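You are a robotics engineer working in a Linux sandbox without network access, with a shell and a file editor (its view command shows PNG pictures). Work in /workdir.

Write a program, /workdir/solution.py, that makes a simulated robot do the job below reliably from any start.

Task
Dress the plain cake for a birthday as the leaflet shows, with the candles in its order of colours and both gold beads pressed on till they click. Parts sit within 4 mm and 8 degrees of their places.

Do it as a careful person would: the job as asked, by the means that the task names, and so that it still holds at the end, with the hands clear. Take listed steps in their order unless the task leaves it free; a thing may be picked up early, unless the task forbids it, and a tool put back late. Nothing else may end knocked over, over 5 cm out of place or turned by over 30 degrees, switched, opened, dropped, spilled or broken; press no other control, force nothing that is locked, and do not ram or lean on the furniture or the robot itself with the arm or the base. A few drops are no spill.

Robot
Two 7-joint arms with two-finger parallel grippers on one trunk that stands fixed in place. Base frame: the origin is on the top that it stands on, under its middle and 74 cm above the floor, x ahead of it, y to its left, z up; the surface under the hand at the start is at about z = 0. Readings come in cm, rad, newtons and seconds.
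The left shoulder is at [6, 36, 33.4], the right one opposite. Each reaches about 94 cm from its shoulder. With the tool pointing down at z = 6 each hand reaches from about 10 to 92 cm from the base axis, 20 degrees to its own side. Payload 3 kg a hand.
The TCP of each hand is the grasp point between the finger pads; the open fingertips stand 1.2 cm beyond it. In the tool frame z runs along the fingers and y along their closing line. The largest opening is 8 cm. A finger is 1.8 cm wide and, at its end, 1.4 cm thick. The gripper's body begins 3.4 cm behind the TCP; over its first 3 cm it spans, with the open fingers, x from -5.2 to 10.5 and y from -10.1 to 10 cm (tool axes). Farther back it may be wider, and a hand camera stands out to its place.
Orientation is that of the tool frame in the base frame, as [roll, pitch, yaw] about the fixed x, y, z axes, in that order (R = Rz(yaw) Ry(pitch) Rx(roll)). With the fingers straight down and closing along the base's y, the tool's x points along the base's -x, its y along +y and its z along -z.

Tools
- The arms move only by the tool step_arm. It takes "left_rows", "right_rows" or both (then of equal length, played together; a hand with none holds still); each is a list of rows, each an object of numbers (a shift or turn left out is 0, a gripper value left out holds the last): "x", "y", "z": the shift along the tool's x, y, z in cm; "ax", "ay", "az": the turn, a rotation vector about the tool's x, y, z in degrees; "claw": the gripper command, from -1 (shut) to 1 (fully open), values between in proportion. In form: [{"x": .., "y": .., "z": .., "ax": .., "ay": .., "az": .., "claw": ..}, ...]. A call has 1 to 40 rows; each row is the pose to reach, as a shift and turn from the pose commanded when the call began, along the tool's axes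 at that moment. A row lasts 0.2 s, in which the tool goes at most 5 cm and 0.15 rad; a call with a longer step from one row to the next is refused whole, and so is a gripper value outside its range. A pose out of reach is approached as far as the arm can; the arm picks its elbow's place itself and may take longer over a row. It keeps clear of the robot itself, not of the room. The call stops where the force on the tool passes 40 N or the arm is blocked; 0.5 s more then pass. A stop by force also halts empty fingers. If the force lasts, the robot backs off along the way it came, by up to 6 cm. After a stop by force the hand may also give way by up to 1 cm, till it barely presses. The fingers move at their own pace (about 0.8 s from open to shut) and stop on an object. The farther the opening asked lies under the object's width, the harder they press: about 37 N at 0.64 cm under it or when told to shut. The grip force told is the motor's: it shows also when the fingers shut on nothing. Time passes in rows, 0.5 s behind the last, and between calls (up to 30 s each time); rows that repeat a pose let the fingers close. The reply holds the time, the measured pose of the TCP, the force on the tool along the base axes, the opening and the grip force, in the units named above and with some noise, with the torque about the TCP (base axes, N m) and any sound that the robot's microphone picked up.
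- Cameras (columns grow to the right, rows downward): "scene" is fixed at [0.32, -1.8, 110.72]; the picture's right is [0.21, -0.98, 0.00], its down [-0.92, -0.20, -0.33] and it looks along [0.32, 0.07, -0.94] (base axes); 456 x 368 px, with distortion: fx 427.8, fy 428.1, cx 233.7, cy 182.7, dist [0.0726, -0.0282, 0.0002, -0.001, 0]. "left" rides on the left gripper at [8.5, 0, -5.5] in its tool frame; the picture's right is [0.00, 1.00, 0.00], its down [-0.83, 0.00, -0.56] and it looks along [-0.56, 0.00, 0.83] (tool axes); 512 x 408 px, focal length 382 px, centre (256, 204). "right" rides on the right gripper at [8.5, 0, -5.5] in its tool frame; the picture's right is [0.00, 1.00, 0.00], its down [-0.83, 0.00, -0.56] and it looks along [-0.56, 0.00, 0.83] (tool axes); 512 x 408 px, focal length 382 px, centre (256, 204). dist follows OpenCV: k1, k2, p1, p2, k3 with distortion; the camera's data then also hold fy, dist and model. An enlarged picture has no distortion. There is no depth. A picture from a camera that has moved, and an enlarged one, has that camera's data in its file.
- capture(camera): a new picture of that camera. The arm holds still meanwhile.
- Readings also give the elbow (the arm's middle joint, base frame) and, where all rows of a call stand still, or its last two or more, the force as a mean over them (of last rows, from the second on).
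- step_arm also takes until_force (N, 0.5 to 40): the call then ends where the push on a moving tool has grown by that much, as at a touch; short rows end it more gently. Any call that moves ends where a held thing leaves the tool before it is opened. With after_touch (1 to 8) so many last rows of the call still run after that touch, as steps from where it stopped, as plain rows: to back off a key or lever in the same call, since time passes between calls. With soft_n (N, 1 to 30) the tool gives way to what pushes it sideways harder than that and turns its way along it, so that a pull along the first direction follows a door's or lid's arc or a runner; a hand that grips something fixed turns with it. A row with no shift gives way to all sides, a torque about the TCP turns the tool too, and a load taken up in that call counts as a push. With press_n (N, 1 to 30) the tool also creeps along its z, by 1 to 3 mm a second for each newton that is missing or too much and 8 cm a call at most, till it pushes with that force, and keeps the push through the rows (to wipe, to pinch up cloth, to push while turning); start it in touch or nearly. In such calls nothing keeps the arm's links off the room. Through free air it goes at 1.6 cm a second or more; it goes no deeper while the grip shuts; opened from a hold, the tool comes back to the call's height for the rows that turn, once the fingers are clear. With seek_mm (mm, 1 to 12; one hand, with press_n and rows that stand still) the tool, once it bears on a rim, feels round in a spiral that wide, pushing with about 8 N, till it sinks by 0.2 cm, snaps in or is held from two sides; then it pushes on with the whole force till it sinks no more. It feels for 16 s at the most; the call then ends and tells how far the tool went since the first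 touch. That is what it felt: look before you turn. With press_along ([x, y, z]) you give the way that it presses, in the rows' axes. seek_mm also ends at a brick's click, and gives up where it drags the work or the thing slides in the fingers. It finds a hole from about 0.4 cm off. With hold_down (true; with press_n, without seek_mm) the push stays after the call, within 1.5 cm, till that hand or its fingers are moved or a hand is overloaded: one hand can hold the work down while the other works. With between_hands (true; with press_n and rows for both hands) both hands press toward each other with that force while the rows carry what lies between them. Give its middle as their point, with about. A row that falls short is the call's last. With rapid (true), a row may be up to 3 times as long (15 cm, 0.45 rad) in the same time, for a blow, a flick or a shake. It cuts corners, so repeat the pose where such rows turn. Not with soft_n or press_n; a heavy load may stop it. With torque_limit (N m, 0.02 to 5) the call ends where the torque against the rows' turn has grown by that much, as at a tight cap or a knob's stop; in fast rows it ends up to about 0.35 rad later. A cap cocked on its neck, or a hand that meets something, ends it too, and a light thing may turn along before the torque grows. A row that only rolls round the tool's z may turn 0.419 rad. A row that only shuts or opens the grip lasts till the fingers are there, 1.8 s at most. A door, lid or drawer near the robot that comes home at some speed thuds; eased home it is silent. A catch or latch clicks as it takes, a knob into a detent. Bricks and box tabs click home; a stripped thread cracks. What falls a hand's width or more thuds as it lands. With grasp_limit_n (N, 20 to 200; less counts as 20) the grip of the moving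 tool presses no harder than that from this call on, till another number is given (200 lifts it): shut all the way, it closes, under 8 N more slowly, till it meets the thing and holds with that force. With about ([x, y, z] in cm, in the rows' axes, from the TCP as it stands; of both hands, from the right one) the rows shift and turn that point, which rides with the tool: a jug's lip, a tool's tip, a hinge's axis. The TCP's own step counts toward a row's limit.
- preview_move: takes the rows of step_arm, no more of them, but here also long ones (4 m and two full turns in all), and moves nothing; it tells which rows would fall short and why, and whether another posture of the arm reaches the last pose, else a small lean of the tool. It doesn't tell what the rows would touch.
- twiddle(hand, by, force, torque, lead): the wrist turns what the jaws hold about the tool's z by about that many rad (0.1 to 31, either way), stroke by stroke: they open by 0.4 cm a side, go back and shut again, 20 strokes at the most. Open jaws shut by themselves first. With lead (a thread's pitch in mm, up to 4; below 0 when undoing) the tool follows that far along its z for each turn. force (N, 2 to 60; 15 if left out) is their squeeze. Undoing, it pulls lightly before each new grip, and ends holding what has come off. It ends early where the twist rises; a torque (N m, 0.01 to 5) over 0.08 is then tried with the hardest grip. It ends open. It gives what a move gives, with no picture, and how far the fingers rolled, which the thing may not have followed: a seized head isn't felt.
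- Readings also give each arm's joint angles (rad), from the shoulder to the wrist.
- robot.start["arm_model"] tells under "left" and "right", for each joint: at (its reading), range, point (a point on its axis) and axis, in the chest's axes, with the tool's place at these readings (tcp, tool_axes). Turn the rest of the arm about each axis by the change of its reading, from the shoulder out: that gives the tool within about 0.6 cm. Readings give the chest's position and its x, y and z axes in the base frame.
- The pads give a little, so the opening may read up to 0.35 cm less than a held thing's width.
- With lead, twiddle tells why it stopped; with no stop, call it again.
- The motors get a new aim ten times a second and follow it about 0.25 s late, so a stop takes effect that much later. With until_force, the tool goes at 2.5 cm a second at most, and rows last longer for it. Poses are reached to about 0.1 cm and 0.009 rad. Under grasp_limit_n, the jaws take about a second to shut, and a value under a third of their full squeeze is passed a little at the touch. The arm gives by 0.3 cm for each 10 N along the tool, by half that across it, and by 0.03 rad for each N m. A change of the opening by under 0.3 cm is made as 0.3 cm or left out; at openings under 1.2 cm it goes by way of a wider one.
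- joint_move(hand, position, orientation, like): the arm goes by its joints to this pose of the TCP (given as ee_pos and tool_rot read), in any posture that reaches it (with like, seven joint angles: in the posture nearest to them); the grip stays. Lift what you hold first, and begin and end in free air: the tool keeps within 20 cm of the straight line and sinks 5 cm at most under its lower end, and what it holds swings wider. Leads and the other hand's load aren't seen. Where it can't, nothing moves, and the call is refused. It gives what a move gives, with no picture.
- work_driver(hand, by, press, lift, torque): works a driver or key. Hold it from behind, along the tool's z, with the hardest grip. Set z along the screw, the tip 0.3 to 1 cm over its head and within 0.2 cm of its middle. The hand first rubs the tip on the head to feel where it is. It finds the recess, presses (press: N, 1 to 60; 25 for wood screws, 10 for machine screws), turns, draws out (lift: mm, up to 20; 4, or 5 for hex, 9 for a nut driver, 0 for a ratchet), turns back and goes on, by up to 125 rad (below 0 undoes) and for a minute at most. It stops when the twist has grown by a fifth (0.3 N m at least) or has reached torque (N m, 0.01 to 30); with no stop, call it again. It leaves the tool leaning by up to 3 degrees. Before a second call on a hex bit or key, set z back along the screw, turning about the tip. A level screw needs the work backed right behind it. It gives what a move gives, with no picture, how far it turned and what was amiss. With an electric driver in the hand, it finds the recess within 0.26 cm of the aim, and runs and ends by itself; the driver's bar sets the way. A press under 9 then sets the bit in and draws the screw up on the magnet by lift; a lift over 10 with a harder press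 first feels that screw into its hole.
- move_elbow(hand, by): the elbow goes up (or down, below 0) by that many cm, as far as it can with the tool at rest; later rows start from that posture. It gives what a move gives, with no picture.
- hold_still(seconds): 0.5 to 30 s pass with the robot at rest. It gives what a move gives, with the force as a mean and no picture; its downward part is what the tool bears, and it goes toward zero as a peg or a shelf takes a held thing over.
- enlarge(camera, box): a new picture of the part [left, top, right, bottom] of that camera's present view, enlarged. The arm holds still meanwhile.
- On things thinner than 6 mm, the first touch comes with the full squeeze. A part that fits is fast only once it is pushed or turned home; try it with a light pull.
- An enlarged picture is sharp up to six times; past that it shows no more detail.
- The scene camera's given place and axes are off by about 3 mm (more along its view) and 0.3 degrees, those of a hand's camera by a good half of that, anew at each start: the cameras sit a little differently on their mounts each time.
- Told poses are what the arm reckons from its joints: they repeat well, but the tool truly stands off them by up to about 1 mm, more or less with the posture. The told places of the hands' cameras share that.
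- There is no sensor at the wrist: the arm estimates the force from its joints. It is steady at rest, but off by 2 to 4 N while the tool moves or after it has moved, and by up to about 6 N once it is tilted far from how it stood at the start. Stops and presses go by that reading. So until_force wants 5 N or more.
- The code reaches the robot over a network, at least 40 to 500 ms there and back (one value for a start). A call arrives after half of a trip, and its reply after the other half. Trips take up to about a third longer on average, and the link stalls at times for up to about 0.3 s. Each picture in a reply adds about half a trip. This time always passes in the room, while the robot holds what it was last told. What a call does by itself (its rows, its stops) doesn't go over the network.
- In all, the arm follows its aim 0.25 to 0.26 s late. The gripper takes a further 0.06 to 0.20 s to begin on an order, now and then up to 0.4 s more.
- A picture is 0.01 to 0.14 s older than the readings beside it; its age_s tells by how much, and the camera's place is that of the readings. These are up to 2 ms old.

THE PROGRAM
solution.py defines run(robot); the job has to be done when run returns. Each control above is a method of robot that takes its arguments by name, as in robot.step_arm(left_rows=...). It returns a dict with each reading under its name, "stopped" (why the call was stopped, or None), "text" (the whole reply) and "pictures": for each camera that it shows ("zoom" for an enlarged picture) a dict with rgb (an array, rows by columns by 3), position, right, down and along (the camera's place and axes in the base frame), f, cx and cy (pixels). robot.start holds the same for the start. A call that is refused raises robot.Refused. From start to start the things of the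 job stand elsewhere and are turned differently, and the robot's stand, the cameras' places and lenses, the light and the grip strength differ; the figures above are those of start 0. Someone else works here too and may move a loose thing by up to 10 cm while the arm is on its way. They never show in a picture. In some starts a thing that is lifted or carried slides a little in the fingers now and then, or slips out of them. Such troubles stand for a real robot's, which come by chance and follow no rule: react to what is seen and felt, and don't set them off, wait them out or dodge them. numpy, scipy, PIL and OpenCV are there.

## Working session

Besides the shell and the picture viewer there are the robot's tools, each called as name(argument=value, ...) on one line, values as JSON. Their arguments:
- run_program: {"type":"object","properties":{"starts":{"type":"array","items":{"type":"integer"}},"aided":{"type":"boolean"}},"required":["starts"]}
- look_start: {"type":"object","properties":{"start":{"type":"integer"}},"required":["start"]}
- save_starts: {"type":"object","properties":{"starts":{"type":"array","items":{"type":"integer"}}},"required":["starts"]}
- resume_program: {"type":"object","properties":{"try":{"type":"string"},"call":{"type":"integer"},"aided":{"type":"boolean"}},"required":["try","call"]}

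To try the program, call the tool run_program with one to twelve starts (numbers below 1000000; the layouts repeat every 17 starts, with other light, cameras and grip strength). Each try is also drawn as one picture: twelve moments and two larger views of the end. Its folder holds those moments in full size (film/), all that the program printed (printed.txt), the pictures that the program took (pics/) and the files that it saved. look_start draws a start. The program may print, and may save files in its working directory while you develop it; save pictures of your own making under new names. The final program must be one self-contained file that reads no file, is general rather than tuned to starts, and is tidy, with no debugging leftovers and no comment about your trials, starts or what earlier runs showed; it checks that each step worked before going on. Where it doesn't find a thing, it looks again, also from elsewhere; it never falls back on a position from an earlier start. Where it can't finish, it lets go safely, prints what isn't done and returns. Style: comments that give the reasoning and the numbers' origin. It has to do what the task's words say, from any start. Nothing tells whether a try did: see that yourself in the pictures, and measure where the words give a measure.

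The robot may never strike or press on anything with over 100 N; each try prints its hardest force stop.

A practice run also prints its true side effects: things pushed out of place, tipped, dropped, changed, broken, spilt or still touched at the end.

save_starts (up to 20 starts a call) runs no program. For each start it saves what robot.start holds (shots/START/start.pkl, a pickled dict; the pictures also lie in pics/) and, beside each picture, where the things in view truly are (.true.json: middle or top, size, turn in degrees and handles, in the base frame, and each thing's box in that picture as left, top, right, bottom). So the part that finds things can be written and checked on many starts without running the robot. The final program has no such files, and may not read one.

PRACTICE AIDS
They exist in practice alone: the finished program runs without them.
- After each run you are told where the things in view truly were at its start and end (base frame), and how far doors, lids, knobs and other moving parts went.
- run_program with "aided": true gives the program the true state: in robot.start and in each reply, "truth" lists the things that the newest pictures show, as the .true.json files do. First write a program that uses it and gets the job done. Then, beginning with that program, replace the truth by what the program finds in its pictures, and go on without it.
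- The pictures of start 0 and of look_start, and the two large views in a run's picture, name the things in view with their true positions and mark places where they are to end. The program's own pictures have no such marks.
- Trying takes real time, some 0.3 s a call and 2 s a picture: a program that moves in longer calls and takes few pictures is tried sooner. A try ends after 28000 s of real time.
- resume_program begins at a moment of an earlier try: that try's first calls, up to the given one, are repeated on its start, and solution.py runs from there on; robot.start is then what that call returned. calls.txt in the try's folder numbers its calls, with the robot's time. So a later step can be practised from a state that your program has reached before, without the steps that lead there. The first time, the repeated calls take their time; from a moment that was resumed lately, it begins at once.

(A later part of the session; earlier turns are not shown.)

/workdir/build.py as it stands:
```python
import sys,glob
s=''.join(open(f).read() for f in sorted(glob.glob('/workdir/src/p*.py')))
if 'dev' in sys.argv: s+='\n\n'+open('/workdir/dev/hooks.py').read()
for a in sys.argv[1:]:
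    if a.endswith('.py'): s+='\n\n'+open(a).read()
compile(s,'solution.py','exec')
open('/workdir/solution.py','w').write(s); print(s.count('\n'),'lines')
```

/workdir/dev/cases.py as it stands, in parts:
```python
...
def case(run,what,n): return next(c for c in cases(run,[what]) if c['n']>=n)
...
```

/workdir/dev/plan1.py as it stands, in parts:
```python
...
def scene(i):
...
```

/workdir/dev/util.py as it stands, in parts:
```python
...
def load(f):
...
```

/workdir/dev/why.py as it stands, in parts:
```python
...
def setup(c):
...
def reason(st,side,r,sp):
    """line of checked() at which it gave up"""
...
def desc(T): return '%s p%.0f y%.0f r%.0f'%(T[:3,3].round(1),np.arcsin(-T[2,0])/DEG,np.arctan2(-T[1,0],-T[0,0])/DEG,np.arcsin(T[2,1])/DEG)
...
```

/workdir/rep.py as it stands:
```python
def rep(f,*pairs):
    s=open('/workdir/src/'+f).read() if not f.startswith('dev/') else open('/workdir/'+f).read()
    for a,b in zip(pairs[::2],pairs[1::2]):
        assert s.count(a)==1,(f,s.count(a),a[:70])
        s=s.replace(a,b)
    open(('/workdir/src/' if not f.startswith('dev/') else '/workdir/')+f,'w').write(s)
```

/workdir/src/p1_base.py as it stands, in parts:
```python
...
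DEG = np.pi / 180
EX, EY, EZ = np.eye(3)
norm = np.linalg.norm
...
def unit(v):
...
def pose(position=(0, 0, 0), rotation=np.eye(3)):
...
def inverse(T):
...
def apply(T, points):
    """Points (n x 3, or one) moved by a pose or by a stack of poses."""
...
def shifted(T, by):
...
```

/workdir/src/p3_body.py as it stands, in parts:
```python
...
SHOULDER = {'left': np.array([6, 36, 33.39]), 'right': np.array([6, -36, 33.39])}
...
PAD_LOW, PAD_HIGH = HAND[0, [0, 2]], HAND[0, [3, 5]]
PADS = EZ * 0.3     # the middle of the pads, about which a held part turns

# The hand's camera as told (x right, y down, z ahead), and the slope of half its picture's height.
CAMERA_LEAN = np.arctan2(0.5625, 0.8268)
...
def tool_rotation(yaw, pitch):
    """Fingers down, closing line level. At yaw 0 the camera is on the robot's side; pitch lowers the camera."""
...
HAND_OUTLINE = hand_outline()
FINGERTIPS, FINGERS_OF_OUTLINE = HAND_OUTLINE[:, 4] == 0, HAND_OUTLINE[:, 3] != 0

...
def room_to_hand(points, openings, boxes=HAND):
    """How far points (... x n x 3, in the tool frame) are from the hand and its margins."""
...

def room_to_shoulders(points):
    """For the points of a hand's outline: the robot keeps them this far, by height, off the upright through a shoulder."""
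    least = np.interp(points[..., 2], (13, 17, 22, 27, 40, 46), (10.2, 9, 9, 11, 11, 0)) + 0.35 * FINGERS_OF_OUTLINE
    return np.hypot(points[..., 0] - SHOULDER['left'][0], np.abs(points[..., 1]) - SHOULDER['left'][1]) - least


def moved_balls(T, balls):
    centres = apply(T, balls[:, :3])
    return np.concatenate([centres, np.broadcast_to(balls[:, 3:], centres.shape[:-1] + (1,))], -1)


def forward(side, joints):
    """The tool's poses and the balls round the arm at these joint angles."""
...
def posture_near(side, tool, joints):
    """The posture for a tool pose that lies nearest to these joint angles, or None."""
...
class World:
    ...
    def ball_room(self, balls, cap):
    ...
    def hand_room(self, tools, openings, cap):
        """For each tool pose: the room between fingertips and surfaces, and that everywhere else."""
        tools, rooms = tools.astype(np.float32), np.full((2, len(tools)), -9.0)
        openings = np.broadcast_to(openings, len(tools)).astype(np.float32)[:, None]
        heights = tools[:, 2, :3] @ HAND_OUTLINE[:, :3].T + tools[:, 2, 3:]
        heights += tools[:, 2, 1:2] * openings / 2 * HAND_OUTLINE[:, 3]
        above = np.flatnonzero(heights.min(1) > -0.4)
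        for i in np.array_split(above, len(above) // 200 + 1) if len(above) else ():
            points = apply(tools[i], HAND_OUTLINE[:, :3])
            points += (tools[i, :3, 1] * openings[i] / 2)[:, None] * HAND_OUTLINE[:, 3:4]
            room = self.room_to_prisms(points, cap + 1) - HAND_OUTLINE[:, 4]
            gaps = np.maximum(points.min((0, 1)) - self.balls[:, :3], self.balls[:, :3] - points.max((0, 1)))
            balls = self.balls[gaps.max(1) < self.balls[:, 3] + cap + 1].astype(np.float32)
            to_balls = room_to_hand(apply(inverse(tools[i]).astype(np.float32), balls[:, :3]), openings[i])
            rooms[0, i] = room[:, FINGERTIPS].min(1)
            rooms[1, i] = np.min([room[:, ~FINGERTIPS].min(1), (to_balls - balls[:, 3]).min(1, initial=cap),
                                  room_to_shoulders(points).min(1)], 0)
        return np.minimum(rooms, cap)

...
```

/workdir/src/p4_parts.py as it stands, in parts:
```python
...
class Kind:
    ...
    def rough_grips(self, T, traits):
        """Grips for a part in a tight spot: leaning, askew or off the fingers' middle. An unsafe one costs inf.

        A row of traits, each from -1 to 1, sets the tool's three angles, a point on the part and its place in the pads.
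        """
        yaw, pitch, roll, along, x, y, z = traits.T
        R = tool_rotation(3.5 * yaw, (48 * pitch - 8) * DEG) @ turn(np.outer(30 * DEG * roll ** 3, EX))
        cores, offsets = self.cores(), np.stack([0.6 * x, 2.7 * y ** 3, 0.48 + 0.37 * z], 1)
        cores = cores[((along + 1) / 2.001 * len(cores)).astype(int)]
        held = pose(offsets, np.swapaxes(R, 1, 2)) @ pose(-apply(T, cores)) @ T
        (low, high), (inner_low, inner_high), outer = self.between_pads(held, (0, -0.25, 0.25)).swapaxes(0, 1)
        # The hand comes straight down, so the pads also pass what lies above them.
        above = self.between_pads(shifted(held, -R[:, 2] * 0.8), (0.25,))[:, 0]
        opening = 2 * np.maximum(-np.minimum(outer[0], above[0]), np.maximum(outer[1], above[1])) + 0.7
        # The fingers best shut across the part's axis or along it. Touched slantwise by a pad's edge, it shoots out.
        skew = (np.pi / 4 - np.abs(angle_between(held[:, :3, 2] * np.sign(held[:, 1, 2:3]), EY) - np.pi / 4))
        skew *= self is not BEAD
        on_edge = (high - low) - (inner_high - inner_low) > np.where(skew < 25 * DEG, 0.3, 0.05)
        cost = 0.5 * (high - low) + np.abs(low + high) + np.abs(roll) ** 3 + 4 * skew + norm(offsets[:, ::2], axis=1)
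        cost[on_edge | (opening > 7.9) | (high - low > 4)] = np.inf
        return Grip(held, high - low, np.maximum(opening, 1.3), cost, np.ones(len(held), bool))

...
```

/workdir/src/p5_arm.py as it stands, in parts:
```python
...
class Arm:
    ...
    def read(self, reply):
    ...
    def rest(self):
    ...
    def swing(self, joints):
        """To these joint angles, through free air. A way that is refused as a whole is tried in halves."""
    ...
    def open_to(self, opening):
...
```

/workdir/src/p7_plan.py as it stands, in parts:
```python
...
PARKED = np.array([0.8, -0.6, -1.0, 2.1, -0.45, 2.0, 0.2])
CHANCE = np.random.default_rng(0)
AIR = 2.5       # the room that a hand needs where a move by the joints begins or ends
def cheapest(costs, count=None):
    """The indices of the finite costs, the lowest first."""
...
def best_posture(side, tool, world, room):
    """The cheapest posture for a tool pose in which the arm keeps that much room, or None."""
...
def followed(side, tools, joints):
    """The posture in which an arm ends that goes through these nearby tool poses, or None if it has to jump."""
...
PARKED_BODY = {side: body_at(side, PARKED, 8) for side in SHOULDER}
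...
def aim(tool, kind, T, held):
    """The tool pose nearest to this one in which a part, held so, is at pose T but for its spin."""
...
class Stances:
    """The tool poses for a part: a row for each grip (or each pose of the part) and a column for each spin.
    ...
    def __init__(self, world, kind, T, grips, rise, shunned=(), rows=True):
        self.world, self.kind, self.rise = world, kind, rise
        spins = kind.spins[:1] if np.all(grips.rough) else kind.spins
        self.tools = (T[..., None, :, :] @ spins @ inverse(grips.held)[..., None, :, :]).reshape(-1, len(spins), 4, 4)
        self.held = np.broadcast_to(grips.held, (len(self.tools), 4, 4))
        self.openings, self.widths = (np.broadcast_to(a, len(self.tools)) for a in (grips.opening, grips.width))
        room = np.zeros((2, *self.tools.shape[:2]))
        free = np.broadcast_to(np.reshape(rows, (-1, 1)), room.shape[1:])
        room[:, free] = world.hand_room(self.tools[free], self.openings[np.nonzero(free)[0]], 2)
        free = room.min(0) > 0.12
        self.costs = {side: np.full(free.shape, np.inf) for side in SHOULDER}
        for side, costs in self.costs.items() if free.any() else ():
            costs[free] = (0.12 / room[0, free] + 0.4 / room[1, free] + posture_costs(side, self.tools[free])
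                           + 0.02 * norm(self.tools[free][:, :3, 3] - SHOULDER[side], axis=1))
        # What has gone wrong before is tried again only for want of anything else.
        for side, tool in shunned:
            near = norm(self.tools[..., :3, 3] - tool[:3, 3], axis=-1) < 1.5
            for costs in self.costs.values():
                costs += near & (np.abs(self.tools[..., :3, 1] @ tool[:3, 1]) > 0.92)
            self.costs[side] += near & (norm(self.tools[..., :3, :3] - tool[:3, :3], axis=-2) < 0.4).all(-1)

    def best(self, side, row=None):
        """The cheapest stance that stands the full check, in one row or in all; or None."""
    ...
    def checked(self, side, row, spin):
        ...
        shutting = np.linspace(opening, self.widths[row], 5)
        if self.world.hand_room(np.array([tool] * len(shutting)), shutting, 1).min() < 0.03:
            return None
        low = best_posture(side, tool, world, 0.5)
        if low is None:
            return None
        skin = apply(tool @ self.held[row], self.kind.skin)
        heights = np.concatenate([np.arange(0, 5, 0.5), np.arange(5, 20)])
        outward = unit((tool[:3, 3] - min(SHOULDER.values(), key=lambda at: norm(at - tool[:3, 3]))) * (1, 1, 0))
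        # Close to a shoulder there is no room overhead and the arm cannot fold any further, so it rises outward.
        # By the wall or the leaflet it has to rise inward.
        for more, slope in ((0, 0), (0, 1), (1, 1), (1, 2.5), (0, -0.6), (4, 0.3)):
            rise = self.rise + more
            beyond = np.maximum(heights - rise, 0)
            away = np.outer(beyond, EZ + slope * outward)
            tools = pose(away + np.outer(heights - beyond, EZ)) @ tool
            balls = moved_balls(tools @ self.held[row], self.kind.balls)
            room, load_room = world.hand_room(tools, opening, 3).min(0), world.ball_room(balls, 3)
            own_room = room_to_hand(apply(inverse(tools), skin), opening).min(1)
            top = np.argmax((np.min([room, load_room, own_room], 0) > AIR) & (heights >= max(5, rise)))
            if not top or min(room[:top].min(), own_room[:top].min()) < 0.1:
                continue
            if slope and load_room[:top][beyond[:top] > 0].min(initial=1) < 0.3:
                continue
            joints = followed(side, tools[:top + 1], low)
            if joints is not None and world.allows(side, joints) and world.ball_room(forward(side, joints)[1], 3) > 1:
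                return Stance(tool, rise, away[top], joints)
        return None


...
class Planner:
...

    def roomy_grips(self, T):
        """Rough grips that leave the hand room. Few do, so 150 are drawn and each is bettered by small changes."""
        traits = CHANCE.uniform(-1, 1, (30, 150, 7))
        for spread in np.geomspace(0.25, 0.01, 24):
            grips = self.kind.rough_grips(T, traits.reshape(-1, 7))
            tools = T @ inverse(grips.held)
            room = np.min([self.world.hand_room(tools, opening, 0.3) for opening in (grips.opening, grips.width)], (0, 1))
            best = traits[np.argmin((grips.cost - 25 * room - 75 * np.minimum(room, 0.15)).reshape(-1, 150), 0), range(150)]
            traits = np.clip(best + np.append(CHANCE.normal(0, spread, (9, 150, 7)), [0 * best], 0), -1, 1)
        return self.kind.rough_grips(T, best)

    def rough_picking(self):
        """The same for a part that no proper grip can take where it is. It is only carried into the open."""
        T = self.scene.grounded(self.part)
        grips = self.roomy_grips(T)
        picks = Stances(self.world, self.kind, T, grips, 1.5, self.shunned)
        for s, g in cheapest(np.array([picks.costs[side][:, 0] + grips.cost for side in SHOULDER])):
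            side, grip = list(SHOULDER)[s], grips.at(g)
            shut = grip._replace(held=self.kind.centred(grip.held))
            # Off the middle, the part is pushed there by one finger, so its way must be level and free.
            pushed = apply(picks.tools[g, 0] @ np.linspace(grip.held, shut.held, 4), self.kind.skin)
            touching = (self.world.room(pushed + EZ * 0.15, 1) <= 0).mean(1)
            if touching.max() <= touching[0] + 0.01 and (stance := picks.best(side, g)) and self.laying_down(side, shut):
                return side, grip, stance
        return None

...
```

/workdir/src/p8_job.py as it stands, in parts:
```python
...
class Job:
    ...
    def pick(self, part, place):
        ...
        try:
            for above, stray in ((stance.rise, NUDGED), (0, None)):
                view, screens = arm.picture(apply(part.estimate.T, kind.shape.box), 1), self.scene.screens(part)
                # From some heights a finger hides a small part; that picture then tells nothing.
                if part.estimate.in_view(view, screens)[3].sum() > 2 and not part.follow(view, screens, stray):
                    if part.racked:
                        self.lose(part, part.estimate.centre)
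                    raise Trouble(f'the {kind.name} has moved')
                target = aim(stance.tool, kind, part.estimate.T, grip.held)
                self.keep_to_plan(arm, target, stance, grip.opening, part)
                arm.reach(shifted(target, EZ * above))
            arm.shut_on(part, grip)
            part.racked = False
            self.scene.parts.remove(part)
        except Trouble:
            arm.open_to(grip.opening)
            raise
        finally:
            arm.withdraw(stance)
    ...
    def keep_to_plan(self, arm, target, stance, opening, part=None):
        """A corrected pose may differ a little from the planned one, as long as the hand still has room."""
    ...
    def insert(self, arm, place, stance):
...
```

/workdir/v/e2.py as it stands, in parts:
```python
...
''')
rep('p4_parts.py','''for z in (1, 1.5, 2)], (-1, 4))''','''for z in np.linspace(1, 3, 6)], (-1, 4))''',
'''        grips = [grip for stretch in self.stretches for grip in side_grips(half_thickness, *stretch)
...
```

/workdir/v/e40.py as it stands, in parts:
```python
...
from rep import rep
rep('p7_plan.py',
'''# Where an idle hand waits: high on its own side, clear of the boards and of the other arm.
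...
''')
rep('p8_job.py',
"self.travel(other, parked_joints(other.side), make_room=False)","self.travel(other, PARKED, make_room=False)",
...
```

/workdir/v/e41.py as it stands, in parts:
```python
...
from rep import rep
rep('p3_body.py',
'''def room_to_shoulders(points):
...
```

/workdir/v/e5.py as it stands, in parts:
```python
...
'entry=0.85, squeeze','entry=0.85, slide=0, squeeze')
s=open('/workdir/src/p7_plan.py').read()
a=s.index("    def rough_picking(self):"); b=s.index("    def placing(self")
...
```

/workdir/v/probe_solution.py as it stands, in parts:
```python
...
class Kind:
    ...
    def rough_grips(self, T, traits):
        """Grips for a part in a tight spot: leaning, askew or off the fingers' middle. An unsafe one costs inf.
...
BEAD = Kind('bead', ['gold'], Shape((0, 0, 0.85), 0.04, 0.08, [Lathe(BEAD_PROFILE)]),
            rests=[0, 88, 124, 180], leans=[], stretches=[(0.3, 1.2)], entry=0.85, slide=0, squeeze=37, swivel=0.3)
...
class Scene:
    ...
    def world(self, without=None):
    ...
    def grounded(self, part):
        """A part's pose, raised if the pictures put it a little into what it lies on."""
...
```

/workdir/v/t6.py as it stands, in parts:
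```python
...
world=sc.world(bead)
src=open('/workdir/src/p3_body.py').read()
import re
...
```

```bash
cd /workdir; cat > v/g7.py <<'E'
import sys; sys.path.insert(0,'/workdir/dev')
from why import *
c=case('032_start4','picking',994)
job,part,pl=setup(c); T=job.scene.grounded(part); w=pl.world
def score(traits):
    grips=BEAD.rough_grips(T,traits.reshape(-1,7)); tools=T@inverse(grips.held)
    room=np.min([w.hand_room(tools,o,0.3) for o in (grips.opening,grips.width)],(0,1))
    return (grips.cost-25*room-75*np.minimum(room,0.15)).reshape(traits.shape[:-1]),room.reshape(traits.shape[:-1])
def climb(mode):
    n=150; traits=CHANCE.uniform(-1,1,(30,n,7)); hist=[]
    for i,spread in enumerate(np.geomspace(0.25,0.01,24 if mode<3 else 30)):
        s,room=score(traits); j=np.argmin(s,0); best=traits[j,range(n)]; room=room[j,range(n)]; s=s[j,range(n)]; hist.append(best)
        if mode>=3 and i==14:
            k=np.argsort(s)[:50]; best=best[k]; hist=[h[k] for h in hist]; n=50
        m=9 if n==150 else 27
        steps=CHANCE.normal(0,spread,(m,n,7))
        if mode in(1,2,4): steps*=CHANCE.exponential(1,(m,n,7))
        if mode in(2,4): steps[:m//3]=steps[:m//3]*0.3+(best-hist[max(i-5,0)])*CHANCE.uniform(0,1,(m//3,n,1))
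        traits=np.clip(best+np.append(steps,[0*best],0),-1,1)
    return room
for mode in range(5):
    t0=time.time(); rs=[climb(mode) for _ in range(4)]
    print(mode,'%.0fs'%((time.time()-t0)/4),[(int((r>0.12).sum()),float(r.max().round(2))) for r in rs],flush=True)
E
timeout 570 python3 v/g7.py
```

```text
0 13s [(0, 0.04), (1, 0.13), (0, 0.08), (1, 0.13)]
1 13s [(2, 0.16), (3, 0.15), (2, 0.14), (1, 0.13)]
2 13s [(7, 0.15), (5, 0.13), (4, 0.14), (6, 0.15)]
3 15s [(5, 0.16), (1, 0.13), (0, 0.11), (7, 0.16)]
4 15s [(26, 0.16), (28, 0.17), (19, 0.16), (25, 0.17)]
```

```bash
cd /workdir; cat > v/e42.py <<'E'
import sys; sys.path.insert(0,'/workdir')
from rep import rep
s=open('src/p7_plan.py').read()
a=s.index('    def roomy_grips(self, T):'); b=s.index('    def rough_picking(self):')
rep('p7_plan.py',s[a:b],'''    def roomy_grips(self, T):
        """Rough grips that leave the hand room. Few do, so 150 are drawn and each is bettered by small changes."""
        def costs(traits):
            grips = self.kind.rough_grips(T, traits.reshape(-1, 7))
            tools = T @ inverse(grips.held)
            room = np.min([self.world.hand_room(tools, gap, 0.3) for gap in (grips.opening, grips.width)], (0, 1))
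            return (grips.cost - 25 * room - 75 * np.minimum(room, 0.15)).reshape(traits.shape[:-1])

        def bettered(traits, count, spreads):
            trail = [traits]
            for spread in spreads:
                steps = CHANCE.normal(0, spread, (count, *traits.shape))
                steps *= CHANCE.exponential(1, steps.shape)
                # The room may narrow to a ridge, so every third step goes on the way that the last five went.
                steps[::3] = 0.3 * steps[::3] + (traits - trail[-6:][0]) * CHANCE.random((count // 3, len(traits), 1))
                tries = np.clip(traits + np.append(steps, [0 * traits], 0), -1, 1)
                traits = tries[np.argmin(costs(tries), 0), range(len(traits))]
                trail.append(traits)
            return traits

        coarse = bettered(CHANCE.uniform(-1, 1, (150, 7)), 9, np.geomspace(0.6, 0.02, 22))
        fine = bettered(coarse[np.argsort(costs(coarse))[:40]], 27, np.geomspace(0.05, 0.01, 14))
        return self.kind.rough_grips(T, np.vstack([coarse, fine]))

''',
'''        # Close to a shoulder there is no room overhead and the arm cannot fold any further, so it rises outward.
        # By the wall or the leaflet it has to rise inward.
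        for more, slope in ((0, 0), (0, 1), (1, 1), (1, 2.5), (0, -0.6), (4, 0.3)):
            rise = self.rise + more
            beyond = np.maximum(heights - rise, 0)
            away = np.outer(beyond, EZ + slope * outward)
''','''        # Close to a shoulder there is no room overhead and the arm cannot fold any further, so it rises outward.
        # By the wall or the leaflet it has to rise inward, and between a shoulder and the mast, forward.
        for more, aside in ((0, 0 * EX), (0, outward), (1, outward), (1, 2.5 * outward), (0, -0.6 * outward),
                            (3, 0.6 * EX), (4, 0.3 * outward)):
            rise = self.rise + more
            beyond = np.maximum(heights - rise, 0)
            away = np.outer(beyond, EZ + aside)
''',
"            if slope and load_room","            if aside.any() and load_room")
E
python3 v/e42.py; cat > v/g8.py <<'E'
import sys; sys.path.insert(0,'/workdir/dev')
from why import *
c=case('032_start4','picking',994)
job,part,pl=setup(c); T=job.scene.grounded(part)
for it in range(6):
    t0=time.time(); p=pl.rough_picking()
    print('%.0fs'%(time.time()-t0),p and (p[0],desc(p[2].tool),p[1].held[:3,3],'o%.1f'%p[1].opening,p[2].rise,p[2].away,room_to_shoulders(apply(p[2].tool,HAND_OUTLINE[:,:3]+np.outer(HAND_OUTLINE[:,3],EY)*p[1].opening/2)).min().round(2)),flush=True)
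E
timeout 570 python3 v/g8.py; ls data/C*; ls dev v | tr '\n' ' '
```

```text
18s ('left', '[  8.2 -23.4   1.7] p33 y-119 r-0', array([0.34, 2.7 , 1.76]), 'o7.8', 5.5, array([0.38, 2.22, 7.5 ]), np.float64(0.15))
18s None
18s None
18s None
17s ('left', '[  8.5 -23.7   1.7] p34 y-117 r0', array([0.39, 2.2 , 1.75]), 'o6.8', 5.5, array([0.46, 2.2 , 7.5 ]), np.float64(0.17))
18s ('left', '[ 10.1 -24.5   1.6] p34 y-113 r-0', array([0.34, 0.4 , 1.75]), 'o3.2', 5.5, array([0.76, 2.12, 7.5 ]), np.float64(0.15))
data/C029_start0.pkl
data/C029_start12.pkl
data/C029_start7.pkl
data/C030_start1.pkl
data/C030_start2.pkl
data/C030_start3.pkl
data/C030_start5.pkl
data/C030_start6.pkl
data/C030_start7.pkl
data/C030_start8.pkl
data/C032_start10.pkl
data/C032_start11.pkl
data/C032_start13.pkl
data/C032_start14.pkl
data/C032_start15.pkl
data/C032_start16.pkl
data/C032_start2.pkl
data/C032_start4.pkl
data/C032_start9.pkl
data/C34.pkl
data/C36.pkl
data/C37.pkl
data/C41.pkl
data/C45.pkl
dev: base0.py board1.py cake1.py cake2.py calib.py candle.py cases.py col1.py dbg.py ds.py exam.py fcol.py fing.py fing2.py fing3.py fing4.py fing5.py fits.py gather.py hooks.py kin0.py leaf1.py lib.py parts1.py pic.py plan1.py plan2.py probe1.py probe2.py probe3.py refine.py refs.py replay.py route1.py scene1.py state.py t.py t2.py util.py v1.py views.py why.py  v: a.png a.py a1.py a2.py a3.py b.png b1.py b2.py b3.py c1.py c2.py c3.py c4.py c5.py e.py e1.py e2.py e3.py e4.py e40.py e41.py e42.py e5.py e6.py e7.py g1.py g1.txt g2.py g2.txt g3.py g4.py g5.py g6.py g7.py g8.py h1.py k1.py k2.py k3.py k4.pkl k4.py k5.py k6.py l.txt lg.sh o5.txt o8.txt p.png p1.png pr_goals.txt probe.py probeA.py probeB.py probe_solution.py replay.txt s1.py sol029.py sol030.py sol032.py t1.py t10.py t11.py t12.py t13.py t14.py t15.py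 t2.py t3.py t4.py t5.py t6.py t7.py t8.py t9.py 
```

```bash
cd /workdir; cat > v/g9.py <<'E'
import sys; sys.path.insert(0,'/workdir/dev')
from why import *
c=case('032_start4','picking',994)
job,part,pl=setup(c); T=job.scene.grounded(part); w=pl.world
grips=pl.roomy_grips(T); picks=Stances(w,BEAD,T,grips,1.5)
for g, in list(cheapest(picks.costs['left'][:,0]+grips.cost))[:14]:
    t=picks.tools[g,0]; op=grips.opening[g]; out=[]
    low=best_posture('left',t,w+PARKED_BODY['right'],0.5)
    for rise,aside in ((4.5,0.6*EX),(5.5,0.3*unit([4,11,0]))):
        h=np.concatenate([np.arange(0, 5, 0.5), np.arange(5, 20)]); b=np.maximum(h-rise,0); tools=pose(np.outer(b,EZ+aside)+np.outer(h-b,EZ))@t
        room=w.hand_room(tools,op,3).min(0); top=np.argmax((room>AIR)&(h>=5)); j=followed('left',tools[:top+1],low) if top and low is not None else None
        out.append('top %s min %.2f max %.1f %s'%(h[top],room[:top].min(initial=9),room.max(),None if j is None else w.ball_room(forward('left',j)[1],3).round(1)))
    print(desc(t),'o%.1f'%op,low is not None,out,bool(picks.checked('left',g,0)))
E
timeout 570 python3 v/g9.py
```

```text
[ 10.4 -24.6   1.6] p34 y-114 r0 o2.6 True ['top 13.0 min 0.14 max 3.0 3.0', 'top 13.0 min 0.14 max 3.0 -0.2'] False
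[ 10.4 -24.6   1.6] p34 y-114 r-0 o2.5 True ['top 13.0 min 0.14 max 3.0 3.0', 'top 13.0 min 0.14 max 3.0 -0.3'] False
[ 10.4 -24.6   1.6] p34 y-108 r0 o2.5 True ['top 14.0 min 0.14 max 3.0 None', 'top 13.0 min 0.14 max 3.0 None'] False
[ 10.6 -24.7   1.6] p34 y-108 r-0 o2.8 True ['top 13.0 min 0.14 max 3.0 3.0', 'top 13.0 min 0.14 max 3.0 -0.8'] False
[ 10.4 -24.6   1.6] p34 y-109 r-0 o2.5 True ['top 13.0 min 0.13 max 3.0 3.0', 'top 13.0 min 0.13 max 3.0 -0.8'] False
[ 10.5 -24.6   1.6] p34 y-108 r0 o2.5 True ['top 13.0 min 0.13 max 3.0 None', 'top 13.0 min 0.13 max 3.0 None'] False
[ 10.4 -24.6   1.6] p34 y-108 r-0 o2.4 True ['top 14.0 min 0.13 max 3.0 None', 'top 13.0 min 0.13 max 3.0 None'] False
[ 10.7 -24.7   1.6] p34 y-109 r-0 o3.0 True ['top 13.0 min 0.14 max 3.0 3.0', 'top 13.0 min 0.14 max 3.0 -0.6'] False
[ 10.7 -24.7   1.6] p34 y-109 r-0 o2.9 True ['top 13.0 min 0.14 max 3.0 None', 'top 13.0 min 0.14 max 3.0 None'] False
[ 10.5 -24.7   1.7] p34 y-108 r-1 o2.5 True ['top 14.0 min 0.12 max 3.0 3.0', 'top 13.0 min 0.12 max 3.0 -0.7'] False
[ 10.7 -24.7   1.6] p34 y-109 r-0 o2.9 True ['top 13.0 min 0.13 max 3.0 3.0', 'top 13.0 min 0.13 max 3.0 -0.6'] False
[ 10.1 -24.5   1.6] p34 y-113 r0 o3.1 True ['top 13.0 min 0.14 max 3.0 None', 'top 13.0 min 0.14 max 3.0 None'] False
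[ 10.8 -24.7   1.6] p34 y-110 r0 o3.1 True ['top 13.0 min 0.14 max 3.0 3.0', 'top 13.0 min 0.14 max 3.0 -0.2'] False
[ 11.  -24.8   1.6] p34 y-110 r0 o3.5 True ['top 13.0 min 0.14 max 3.0 None', 'top 13.0 min 0.14 max 3.0 None'] False
```

```bash
cd /workdir; cat > v/g9.py <<'E'
import sys; sys.path.insert(0,'/workdir/dev')
from why import *
c=case('032_start4','picking',994)
job,part,pl=setup(c); T=job.scene.grounded(part); w=pl.world
grips=pl.roomy_grips(T); picks=Stances(w,BEAD,T,grips,1.5)
for g, in list(cheapest(picks.costs['left'][:,0]+grips.cost))[:8]:
    t=picks.tools[g,0]; op=grips.opening[g]; out=[]
    low=best_posture('left',t,w+PARKED_BODY['right'],0.5); skin=apply(t@grips.held[g],BEAD.skin)
    sh=np.linspace(op,grips.width[g],5)
    for rise,aside in ((4.5,0.6*EX),(2.5,0.8*EX+0.3*EY)):
        h=np.concatenate([np.arange(0, 5, 0.5), np.arange(5, 20)]); b=np.maximum(h-rise,0); tools=pose(np.outer(b,EZ+aside)+np.outer(h-b,EZ))@t
        room=w.hand_room(tools,op,3).min(0); load=w.ball_room(moved_balls(tools@grips.held[g],BEAD.balls),3); own=room_to_hand(apply(inverse(tools),skin),op).min(1)
        top=np.argmax((np.min([room,load,own],0)>AIR)&(h>=5)); j=followed('left',tools[:top+1],low) if top and low is not None else None
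        out.append('top %s min %.2f load %.2f own %.2f %s'%(h[top],room[:top].min(initial=9),load[:top][b[:top]>0].min(initial=9),own[:top].min(initial=9),None if j is None else (w+PARKED_BODY['right']).ball_room(forward('left',j)[1],3).round(1)))
    print(desc(t),'o%.1f'%op,'shut %.2f'%w.hand_room(np.array([t]*5),sh,1).min(),out,reason(picks,'left',g,0),low)
E
timeout 570 python3 v/g9.py
```

```text
[ 10.4 -24.6   1.6] p34 y-114 r0 o2.6 shut 0.14 ['top 13.0 min 0.14 load 3.00 own 0.35 3.0', 'top 0.0 min 9.00 load 9.00 own 9.00 None'] not top or |urn Stance( [ 0.71  1.04  0.95  2.01  1.19 -0.36 -2.11]
[ 10.4 -24.6   1.6] p34 y-114 r-0 o2.5 shut 0.14 ['top 13.0 min 0.14 load 3.00 own 0.35 3.0', 'top 0.0 min 9.00 load 9.00 own 9.00 None'] not top or |urn Stance( [ 0.7   1.05  0.96  2.01  1.19 -0.38 -2.11]
[ 10.4 -24.6   1.6] p34 y-108 r0 o2.5 shut 0.14 ['top 14.0 min 0.14 load 3.00 own 0.35 None', 'top 0.0 min 9.00 load 9.00 own 9.00 None'] not top or |urn Stance( [ 0.68  1.11  1.    2.03  1.07 -0.49 -1.96]
[ 10.6 -24.7   1.6] p34 y-108 r-0 o2.8 shut 0.14 ['top 13.0 min 0.14 load 3.00 own 0.35 3.0', 'top 0.0 min 9.00 load 9.00 own 9.00 None'] not top or |urn Stance( [ 0.67  1.12  1.01  2.02  1.1  -0.5  -2.  ]
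[ 10.4 -24.6   1.6] p34 y-109 r-0 o2.5 shut 0.13 ['top 13.0 min 0.13 load 3.00 own 0.35 3.0', 'top 0.0 min 9.00 load 9.00 own 9.00 None'] not top or |urn Stance( [ 0.68  1.11  1.    2.02  1.1  -0.47 -2.  ]
[ 10.5 -24.6   1.6] p34 y-108 r0 o2.5 shut 0.13 ['top 13.0 min 0.13 load 3.00 own 0.35 None', 'top 0.0 min 9.00 load 9.00 own 9.00 None'] not top or |urn Stance( [ 1.34  0.73  0.24  1.91  2.06  0.07 -2.46]
[ 10.4 -24.6   1.6] p34 y-108 r-0 o2.4 shut 0.13 ['top 14.0 min 0.13 load 3.00 own 0.35 None', 'top 0.0 min 9.00 load 9.00 own 9.00 None'] not top or |urn Stance( [ 1.33  0.74  0.25  1.9   2.06  0.07 -2.46]
[ 10.7 -24.7   1.6] p34 y-109 r-0 o3.0 shut 0.14 ['top 13.0 min 0.14 load 3.00 own 0.35 3.0', 'top 0.0 min 9.00 load 9.00 own 9.00 None'] not top or |urn Stance( [ 0.69  1.09  0.98  2.03  1.08 -0.46 -1.96]
```

```bash
cd /workdir; sed -i "s/^job,part,pl=setup(c)/print(len(c['scene']['barred'])); c['scene']['barred']=[]; job,part,pl=setup(c)/" v/g8.py; timeout 570 python3 v/g8.py; cat dev/replay.py | head -60; cat v/g1.py
```

```text
6
18s ('left', '[ 10.4 -24.6   1.6] p34 y-114 r0', array([0.34, 0.12, 1.75]), 'o2.6', 4.5, array([5.1, 0. , 8.5]), np.float64(0.14))
16s ('left', '[ 10.5 -24.6   1.6] p34 y-115 r-0', array([0.33, 0.01, 1.75]), 'o2.4', 4.5, array([5.1, 0. , 8.5]), np.float64(0.14))
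16s ('left', '[ 10.4 -24.6   1.6] p34 y-110 r-0', array([0.33, 0.01, 1.75]), 'o2.4', 4.5, array([5.1, 0. , 8.5]), np.float64(0.14))
19s ('left', '[ 10.5 -24.6   1.6] p34 y-115 r0', array([0.33, 0.  , 1.75]), 'o2.4', 4.5, array([5.1, 0. , 8.5]), np.float64(0.14))
18s ('left', '[ 10.4 -24.6   1.6] p34 y-114 r-0', array([0.34, 0.11, 1.75]), 'o2.6', 4.5, array([5.1, 0. , 8.5]), np.float64(0.14))
16s ('left', '[ 10.5 -24.6   1.6] p34 y-112 r0', array([ 0.33, -0.01,  1.75]), 'o2.4', 4.5, array([5.1, 0. , 8.5]), np.float64(0.14))
"""python3 dev/replay.py RUN [own]: re-runs src (or the run's own solution.py) on the recorded replies."""
import sys,glob,pickle,os,re
sys.path.insert(0,'/workdir'); sys.path.insert(0,'/workdir/dev')
import cv2,numpy as np
class End(BaseException): pass
def rundir(r):
    if r=='last': return sorted(glob.glob('/workdir/runs/*'),key=lambda s:int(os.path.basename(s).split('_')[0]))[-1]
    return r if os.path.isdir(r) else glob.glob('/workdir/runs/*%s'%r)[-1]
def records(run):
    run=rundir(run); rec=pickle.load(open(run+'/rec.pkl','rb'))
    files=sorted((f for f in glob.glob(run+'/pics/*.png') if not os.path.basename(f).startswith('000')),key=lambda f:int(os.path.basename(f).split('_')[0]))
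    k=0
    for n,a,r in rec[1:]:
        if not isinstance(r,str):
            for p in r['pictures'].values(): p['file']=files[k]; k+=1
    return rec
def filled(p):
    if p['rgb'] is None: p['rgb']=cv2.imread(p['file'])[:,:,::-1].copy()
    return p
class Replay:
    class Refused(Exception): pass
    def __init__(s,run,upto=10**9):
        s.rec=records(run); s.start=s.rec[0][2]; s.i=0; s.upto=upto
    def __getattr__(s,name):
        def call(**k):
            s.i+=1
            if s.i>=len(s.rec) or s.i>s.upto: raise End('end')
            n,a,r=s.rec[s.i]
            if n!=name: raise End('diverged at %d: %s for %s'%(s.i,name,n))
            if isinstance(r,str): raise s.Refused(r)
            return {**r,'pictures':{c:filled(dict(p)) for c,p in r['pictures'].items()}}
        return call
def program(run,own=True):
    G={}
    if own: exec(compile(open(rundir(run)+'/solution.py').read(),rundir(run)+'/solution.py','exec'),G)
    else:
        for f in sorted(glob.glob('/workdir/src/p*.py'))+['/workdir/dev/hooks.py']: exec(compile(open(f).read(),f,'exec'),G)
    G['_D'].quiet=True; G['print']=lambda *a,**k: print(*a,**k) if 'file' in k else None; G['_D'].f=open('/workdir/v/replay.txt','w'); return G
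def play(run,G,upto=10**9):
    """Returns the local variables of each frame at the moment of call upto+1."""
    try: G['run'](Replay(run,upto))
    except End as e:
        while isinstance(e.__context__,End): e=e.__context__
        print(e); tb=e.__traceback__; F={}
        while tb: F[tb.tb_frame.f_code.co_name]=dict(tb.tb_frame.f_locals); tb=tb.tb_next
        return F
if __name__=='__main__':
    play(sys.argv[1],program(sys.argv[1],'own' in sys.argv))
import sys; sys.path.insert(0,'/workdir/dev')
from why import *
c=case('032_start10','picking',538)
job,part,pl=setup(c); print(c['goal'][:3,3],[(p.kind.name,p.estimate.centre.round(1),p.place and p.place.name) for p in job.scene.parts if norm(p.estimate.centre[:2]-c['goal'][:2,3])<19])
g=HOLDER.grips; sight=sight_costs(HOLDER,g.held); st=pl.at_goal(g,np.isfinite(sight))
room=st.world.hand_room(st.tools.reshape(-1,4,4),st.openings.repeat(36),2).reshape(2,-1,36)[:,np.isfinite(sight)]
print(np.isfinite(sight).sum(),(room[0]>.12).sum(),(room.min(0)>.12).sum(),{s:int(np.isfinite(st.costs[s]).sum()) for s in SHOULDER})
for s in SHOULDER:
    d=collections.defaultdict(list)
    for r,sp in cheapest(st.costs[s],200): d[reason(st,s,r,sp)].append(' '.join(desc(st.tools[r,sp]).split()[-3:-1]))
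    for k,v in d.items(): print(s,k,dict(collections.Counter(v)))
print('----')
ok=np.flatnonzero(np.isfinite(sight))
print(sorted(collections.Counter(round(angle_between(g.held[r,:3,2],-EZ)/DEG)*np.sign(g.held[r,0,2]) for r in ok).items()))
for r in ok:
  for sp in range(36):
    T=st.tools[r,sp]; d=desc(T).split()
    if d[-2]=='y3' and d[-3] in('p0','p10','p20','p30') and g.cost[r]<1.1:
        print(desc(T),'%.2f'%g.cost[r],st.world.hand_room(T[None],st.openings[r],2).ravel(),[(p.kind.name,World(balls=p.balls()).hand_room(T[None],st.openings[r],2)[1,0].round(1)) for p in job.scene.parts if World(balls=p.balls()).hand_room(T[None],st.openings[r],2).min()<1],World(st.world.prisms).hand_room(T[None],st.openings[r],2).ravel())
```

```bash
cd /workdir; cat > v/probeC.py <<'E'
def probe(robot):
    job=Job(robot); L,R=job.arms['left'],job.arms['right']
    for a in (L,R): a.rise(14)
    R.swing(PARKED)
    top=pose((15.5,-24.6,14.6),tool_rotation(-113*DEG,34*DEG))
    q=posture_near('left',top,np.array([0.9,0.5,0.65,2.2,1.05,0,-1.65]))
    L.swing(posture_near('left',shifted(top,(6,6,22)),q)); L.swing(q); L.open_to(2.5); L.rest(); print(L.joints,L.tool[:3,3])
    def ok(T):
        rows=[]
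        for t in (shifted(T,EZ*5),T):
            c=inverse(L.tool)@t; rows.append(dict(zip(('x','y','z','ax','ay','az'),[*c[:3,3].tolist(),*(Rotation.from_matrix(c[:3,:3]).as_rotvec()/DEG).tolist()])))
        t=robot.preview_move(left_rows=rows)['text']; return 'would meet' not in t and 'short' not in t, t
    out=[]
    radial=unit([4.2,10.7,0]); tang=np.cross(radial,EZ)
    for yaw,pitch,off,z in [(y,34,0,1.65) for y in (-100,-106,-112,-118,-124)]+[(-112,p,0,1.65) for p in (0,10,20,26,30,32,36,40)]+[(-112,34,o,1.65) for o in (-1.5,-.7,.7,1.5)]+[(-112,34,0,z) for z in (3,5)]:
        lo,hi,why=11,18,''
        for _ in range(7):
            m=(lo+hi)/2; T=pose(np.array([6,-36,z])+m*radial+off*tang,tool_rotation(yaw*DEG,pitch*DEG)); good,t=ok(T)
            if good: hi=m
            else: lo=m; why=t
        T=pose(np.array([6,-36,z])+hi*radial+off*tang,tool_rotation(yaw*DEG,pitch*DEG))
        s=room_to_shoulders(apply(T,HAND_OUTLINE[:,:3]+np.outer(HAND_OUTLINE[:,3],EY)*1.25))
        print(yaw,pitch,off,z,'r %.2f body %.2f fingers %.2f'%(hi,s[~FINGERS_OF_OUTLINE].min(),s[FINGERS_OF_OUTLINE].min()),re.findall(r'row \d[^;]*;',why)[:1])
E
python3 build.py dev v/probeC.py
```

```text
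2579 lines
```

run_program(starts=[4], aided=true)

```text
start 4: the program ran to its end; ended at 31 s after 140 calls; force stops 0; side effects: none; picture: runs/039_start4/film.png
truly, at the start (base frame, cm): iced plain cake middle [22.0, -2.1, 3.8], turned -97.0 degrees; candle holder middle [28.2, 31.7, 1.9], turned 41.0 degrees; red candle middle [33.5, 22.1, 4.4], turned -90.0 degrees; candle holder middle [34.5, 42.2, 1.9], turned -125.0 degrees; yellow candle middle [33.5, 35.3, 4.4], turned -90.0 degrees; candle holder middle [28.7, 28.9, 1.9], turned -80.0 degrees; green candle middle [33.5, 17.7, 4.4], turned -90.0 degrees; blue candle middle [33.5, 26.5, 4.4], turned -90.0 degrees; purple candle middle [33.5, 30.9, 4.4], turned -90.0 degrees; banner pole middle [36.7, -28.8, 8.4], turned -88.0 degrees; banner pole middle [37.0, -38.8, 8.4], turned -88.0 degrees; birthday banner middle [22.9, -38.5, 2.3], turned -143.0 degrees; pole bead middle [27.2, -22.7, 1.7], turned -152.0 degrees; birthday cake leaflet middle [55.2, 6.5, 13.3], turned -87.0 degrees; candle board middle [29.5, 26.5, 1.6], turned -90.0 degrees; checked tea towel middle [30.7, 52.4, 2.2], its own corners [[22.4, 59.6, 0.5], [22.4, 46.3, 0.5], [38.0, 45.6, 4.0], [35.0, 59.6, 0.6]], 21% lying open
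truly, at the end (base frame, cm): iced plain cake middle [22.0, -2.1, 3.8], turned -97.0 degrees; candle holder middle [18.1, 15.9, 2.7], turned -113.0 degrees; banner pole middle [36.7, -28.8, 8.4], turned -88.0 degrees; banner pole middle [37.0, -38.8, 8.4], turned -88.0 degrees; birthday banner middle [22.9, -38.5, 2.3], turned -143.0 degrees; pole bead middle [27.2, -22.7, 1.7], turned -152.0 degrees; banner board middle [29.8, -34.0, 1.6], turned -88.0 degrees
[ 0.89  0.45  0.59  2.2   0.97  0.1  -1.55] [ 15.54 -24.58  14.56]
-100 34 0 1.65 r 12.42 body 0.10 fingers 0.21 ["row 1, 2 (row 1: the arm would meet the robot's body;"]
-106 34 0 1.65 r 12.26 body 0.11 fingers 0.24 ["row 1, 2 (row 1: the arm would meet the robot's body;"]
-112 34 0 1.65 r 12.26 body 0.15 fingers 0.35 ["row 1, 2 (row 1: the arm would meet the robot's body;"]
-118 34 0 1.65 r 12.37 body 0.18 fingers 0.32 ["row 1, 2 (row 1: the arm would meet the robot's body;"]
-124 34 0 1.65 r 12.53 body 0.18 fingers 0.26 ["row 2 (row 2: the arm would meet the robot's body;"]
-112 0 0 1.65 r 15.65 body 0.25 fingers 4.16 ["row 1, 2 (row 1: the arm would meet the robot's body;"]
-112 10 0 1.65 r 14.77 body 0.20 fingers 3.17 ["row 1, 2 (row 1: the arm would meet the robot's body;"]
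-112 20 0 1.65 r 13.79 body 0.17 fingers 2.03 ["row 1, 2 (row 1: the arm would meet the robot's body;"]
-112 26 0 1.65 r 13.19 body 0.20 fingers 1.35 ["row 2 (row 2: the arm would meet the robot's body;"]
-112 30 0 1.65 r 12.70 body 0.14 fingers 0.82 ["row 1, 2 (row 1: the arm would meet the robot's body;"]
-112 32 0 1.65 r 12.48 body 0.15 fingers 0.58 ["row 2 (row 2: the arm would meet the robot's body;"]
-112 36 0 1.65 r 12.04 body 0.16 fingers 0.12 ["row 2 (row 2: the arm would meet the robot's body;"]
-112 40 0 1.65 r 11.82 body 0.40 fingers -0.13 ["row 1, 2 (row 1: the arm would meet the robot's body;"]
-112 34 -1.5 1.65 r 12.26 body 0.14 fingers 0.28 ["row 1, 2 (row 1: the arm would meet the robot's body;"]
-112 34 -0.7 1.65 r 12.26 body 0.18 fingers 0.29 ["row 1, 2 (row 1: the arm would meet the robot's body;"]
-112 34 0.7 1.65 r 12.26 body 0.17 fingers 0.32 ["row 1, 2 (row 1: the arm would meet the robot's body;"]
-112 34 1.5 1.65 r 12.26 body 0.17 fingers 0.31 ["row 2 (row 2: the arm would meet the robot's body;"]
-112 34 0 3 r 12.26 body 0.15 fingers 0.35 ["row 2 (row 2: the arm would meet the robot's body;"]
-112 34 0 5 r 12.26 body 0.15 fingers 0.35 ["row 2 (row 2: the arm would meet the robot's body;"]
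```

```bash
cd /workdir; cat > v/e43.py <<'E'
import sys; sys.path.insert(0,'/workdir')
from rep import rep
s=open('src/p3_body.py').read()
a=s.index('def room_to_shoulders(points):'); b=s.index('def moved_balls(')
rep('p3_body.py',s[a:b],'''def hand_points(tools, openings):
    spread = tools[..., :3, 1] * openings / 2
    return apply(tools, HAND_OUTLINE[:, :3]) + spread[..., None, :] * HAND_OUTLINE[:, 3:4]


def room_to_shoulders(points):
    """The robot keeps a hand's points off the upright through a shoulder. It refuses where this falls below SNUG."""
    least = np.interp(points[..., 2], (13, 17, 22, 27, 40, 46), (10.24, 9, 9, 11, 11, 0)) + 0.12 * ON_FINGERS
    return (np.hypot(points[..., 0] - SHOULDER['left'][0], np.abs(points[..., 1]) - SHOULDER['left'][1]) - least).min(-1)


def outward(tool):
    """The level direction from the nearer shoulder to a tool."""
    return unit(min((tool[:3, 3] - at for at in SHOULDER.values()), key=norm) * (1, 1, 0))


''',
"FINGERTIPS, FINGERS_OF_OUTLINE = HAND_OUTLINE[:, 4] == 0, HAND_OUTLINE[:, 3] != 0","ON_TIPS, ON_FINGERS = HAND_OUTLINE[:, 4] == 0, HAND_OUTLINE[:, 3] != 0",
'''            points = apply(tools[i], HAND_OUTLINE[:, :3])
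            points += (tools[i, :3, 1] * openings[i] / 2)[:, None] * HAND_OUTLINE[:, 3:4]
''','''            points = hand_points(tools[i], openings[i])
''',
"room[:, FINGERTIPS].min(1)","room[:, ON_TIPS].min(1)",
"room[:, ~FINGERTIPS].min(1)","room[:, ~ON_TIPS].min(1)",
"room_to_shoulders(points).min(1)","room_to_shoulders(points)",
"PADS = EZ * 0.3     # the middle of the pads, about which a held part turns\n",
"PADS = EZ * 0.3     # the middle of the pads, about which a held part turns\nSNUG = 0.12         # the least room that a plan leaves the hand: poses are reached to about a millimetre\n")
rep('p7_plan.py',
"room.min(0) > 0.12","room.min(0) > SNUG",
"        outward = unit((tool[:3, 3] - min(SHOULDER.values(), key=lambda at: norm(at - tool[:3, 3]))) * (1, 1, 0))\n","        out = outward(tool)\n",
'''((0, 0 * EX), (0, outward), (1, outward), (1, 2.5 * outward), (0, -0.6 * outward),
                            (3, 0.6 * EX), (4, 0.3 * outward)):''','''((0, 0 * out), (0, out), (1, out), (1, 2.5 * out), (0, -0.6 * out), (3, 0.6 * EX),
                            (4, 0.3 * out)):''')
rep('p4_parts.py',"0.48 + 0.37 * z","0.5 + 0.42 * z")
rep('p8_job.py',
'''                target = aim(stance.tool, kind, part.estimate.T, grip.held)
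                self.keep_to_plan(arm, target, stance, grip.opening, part)
''','''                target = aim(stance.tool, kind, part.estimate.T, grip.held)
                # Hard by a shoulder, a slightly shallower grip is better than one that the robot refuses.
                lack = SNUG + 0.02 - room_to_shoulders(hand_points(target, grip.opening))
                target = shifted(target, outward(target) * np.clip(lack, 0, 0.2))
                self.keep_to_plan(arm, target, stance, grip.opening, part)
''')
E
python3 v/e43.py; sed -i 's/room_to_shoulders(apply(p\[2\].tool.*/room_to_shoulders(hand_points(p[2].tool,p[1].opening)).round(2)),flush=True)/' v/g8.py; timeout 570 python3 v/g8.py
```

```text
6
12s ('left', '[ 10.5 -24.6   1.7] p34 y-114 r-0', array([ 0.29, -0.  ,  1.82]), 'o2.4', 4.5, array([5.1, 0. , 8.5]), np.float64(0.17))
12s ('left', '[ 10.5 -24.6   1.7] p34 y-114 r-0', array([0.29, 0.  , 1.82]), 'o2.4', 4.5, array([5.1, 0. , 8.5]), np.float64(0.17))
12s ('left', '[ 10.5 -24.6   1.7] p34 y-115 r0', array([ 0.29, -0.  ,  1.82]), 'o2.4', 4.5, array([5.1, 0. , 8.5]), np.float64(0.17))
12s ('left', '[ 10.6 -24.6   1.7] p34 y-115 r-0', array([ 0.29, -0.03,  1.82]), 'o2.4', 4.5, array([5.1, 0. , 8.5]), np.float64(0.17))
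11s ('left', '[ 10.5 -24.6   1.7] p34 y-115 r0', array([0.29, 0.02, 1.82]), 'o2.4', 4.5, array([5.1, 0. , 8.5]), np.float64(0.17))
12s ('left', '[ 10.6 -24.6   1.7] p34 y-115 r0', array([ 0.29, -0.01,  1.82]), 'o2.4', 4.5, array([5.1, 0. , 8.5]), np.float64(0.17))
```

```bash
cd /workdir; L(){ sed 's/  */ /g' runs/$1/log.txt | awk -v a=$2 -v b=$3 '$1>=a && $1<=b' | grep -v -e go_look -e examine | cut -c1-165; }; grep -h TROUBLE runs/038_start0/log.txt | sed 's/  */ /g' | cut -c1-100; n=$(grep -m1 'did not go in' runs/038_start0/log.txt | awk '{print $1}'); L 038_start0 $((n-32)) $((n+40))
```

```text
 205 320 62 TROUBLE in pick the bead has moved
 213 334 63 TROUBLE in study the bead is no longer where it was
 445 708 95 TROUBLE in insert it did not go in
 466 739 97 TROUBLE in insert it did not go in
 526 828 106 TROUBLE in pick there is no way to take the holder
 609 993 132 TROUBLE in pick the right hand fell short
 774 1268 152 TROUBLE in insert it did not go in
 842 1375 160 TROUBLE in insert it is not seen to sit right
 413 657 93 hand_over right
 423 672 93 see_load -> True s0.75 d[-0.02 -0. -0.04] a1.4 err [-0.06 -0.04 0. ] t31
 424 672 93 follow holder True d [-0.03 -0.02 0.06] [44.12 0.74 50.56] t31 s0.61 e3.8 err [-0.08 -0.06 0.06] t31
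 426 676 93 follow holder True d [0.01 0.06 0.02] [44.12 0.8 50.58] t31 s0.50 e2.1 err [-0.08 -0. 0.08] t31
 428 680 93 shut_on -> 1.56 of 1.64
 433 689 93 insert left [33.8 10.1 10.1] p30 y-89
 435 693 93 REFUSED joint_move it found no way there; nothing moved
 439 698 94 see_load -> True s0.61 d[ 0.08 -0. -0.07] a3.0 err [0. 0.11 0.17] t1
 439 698 94 follow cake True d [0.09 0.21 0.06] [33.96 4.15 7.54] t0 s0.79 e18.6 
 442 702 95 see_load -> True s0.61 d[ 0.07 -0. -0.08] a3.1 err [-0.02 0.03 0.1 ] t3
 442 702 95 follow cake True d [-0.02 0. 0. ] [33.94 4.15 7.54] t0 s0.71 e14.2 
 443 705 95 STOPPED step_arm stopped in row 7 (left hand): the force on the tool changed by as much as was asked; the commanded pose now lies on the row's line, as f
 443 705 95 push_home -> (np.False_, array([0.02, 0.06, 2.05]), array([-0.2, -0.2, 1.6]))
 445 708 95 TROUBLE in insert it did not go in
 446 709 95 insert left [33.9 10.3 10.2] p33 y-140
 447 709 95 REFUSED joint_move it found no way there; nothing moved
 448 709 95 REFUSED joint_move it found no way there; nothing moved
 452 715 95 REFUSED joint_move it found no way there; nothing moved
 457 723 96 see_load -> True s0.47 d[ 0.07 0. -0.07] a3.1 err [0.02 0.05 0.14] t4
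 457 723 96 follow cake True d [-0.05 -0. 0.03] [33.89 4.15 7.57] t0 s0.84 e12.6 
 460 728 97 see_load -> True s0.51 d[ 0.07 0. -0.07] a3.1 err [0.08 0.07 0.19] t3
 460 728 97 follow cake True d [0.01 0.01 0. ] [33.9 4.16 7.57] t0 s0.77 e11.6 
 462 730 97 see_load -> True s0.68 d[0.13 0.01 0.04] a4.6 err [0.06 0.06 0.04] t3
 462 730 97 follow cake True d [ 0. 0. -0.01] [33.9 4.16 7.57] t0 s0.75 e10.8 
 464 736 97 STOPPED step_arm stopped in row 13 (left hand): the force on the tool changed by as much as was asked; the commanded pose now lies on the row's line, as 
 464 736 97 push_home -> (np.False_, array([0.06, 0.06, 1.74]), array([-2. , 0.4, 3.9]))
 466 739 97 TROUBLE in insert it did not go in
 467 740 98 insert left [33.8 10.4 10.3] p35 y-90
 468 740 98 REFUSED joint_move it found no way there; nothing moved
 471 748 98 REFUSED joint_move it found no way there; nothing moved
 476 754 99 see_load -> True s0.70 d[-0.02 -0.01 0. ] a4.0 err [ 0.04 -0.07 0.02] t4
 476 754 99 follow cake True d [ 0.06 0.01 -0.01] [33.96 4.18 7.55] t0 s0.78 e18.7 
 479 758 99 see_load -> True s0.75 d[-0.05 -0.02 0.03] a4.0 err [ 0.03 -0.12 0.08] t3
 479 758 100 follow cake True d [-0.01 0. 0.03] [33.95 4.18 7.58] t0 s0.71 e14.0 
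 481 760 100 see_load -> True s0.75 d[-0.08 -0.02 0.05] a4.0 err [ 0.06 -0.15 0.05] t3
 481 760 100 follow cake True d [ 0.01 0. -0.01] [33.96 4.18 7.57] t0 s0.70 e13.5 
 484 767 100 push_home -> (np.True_, array([ 0.02, -0.03, 0.63]), array([-2.5, -5.1, 1.6]))
```

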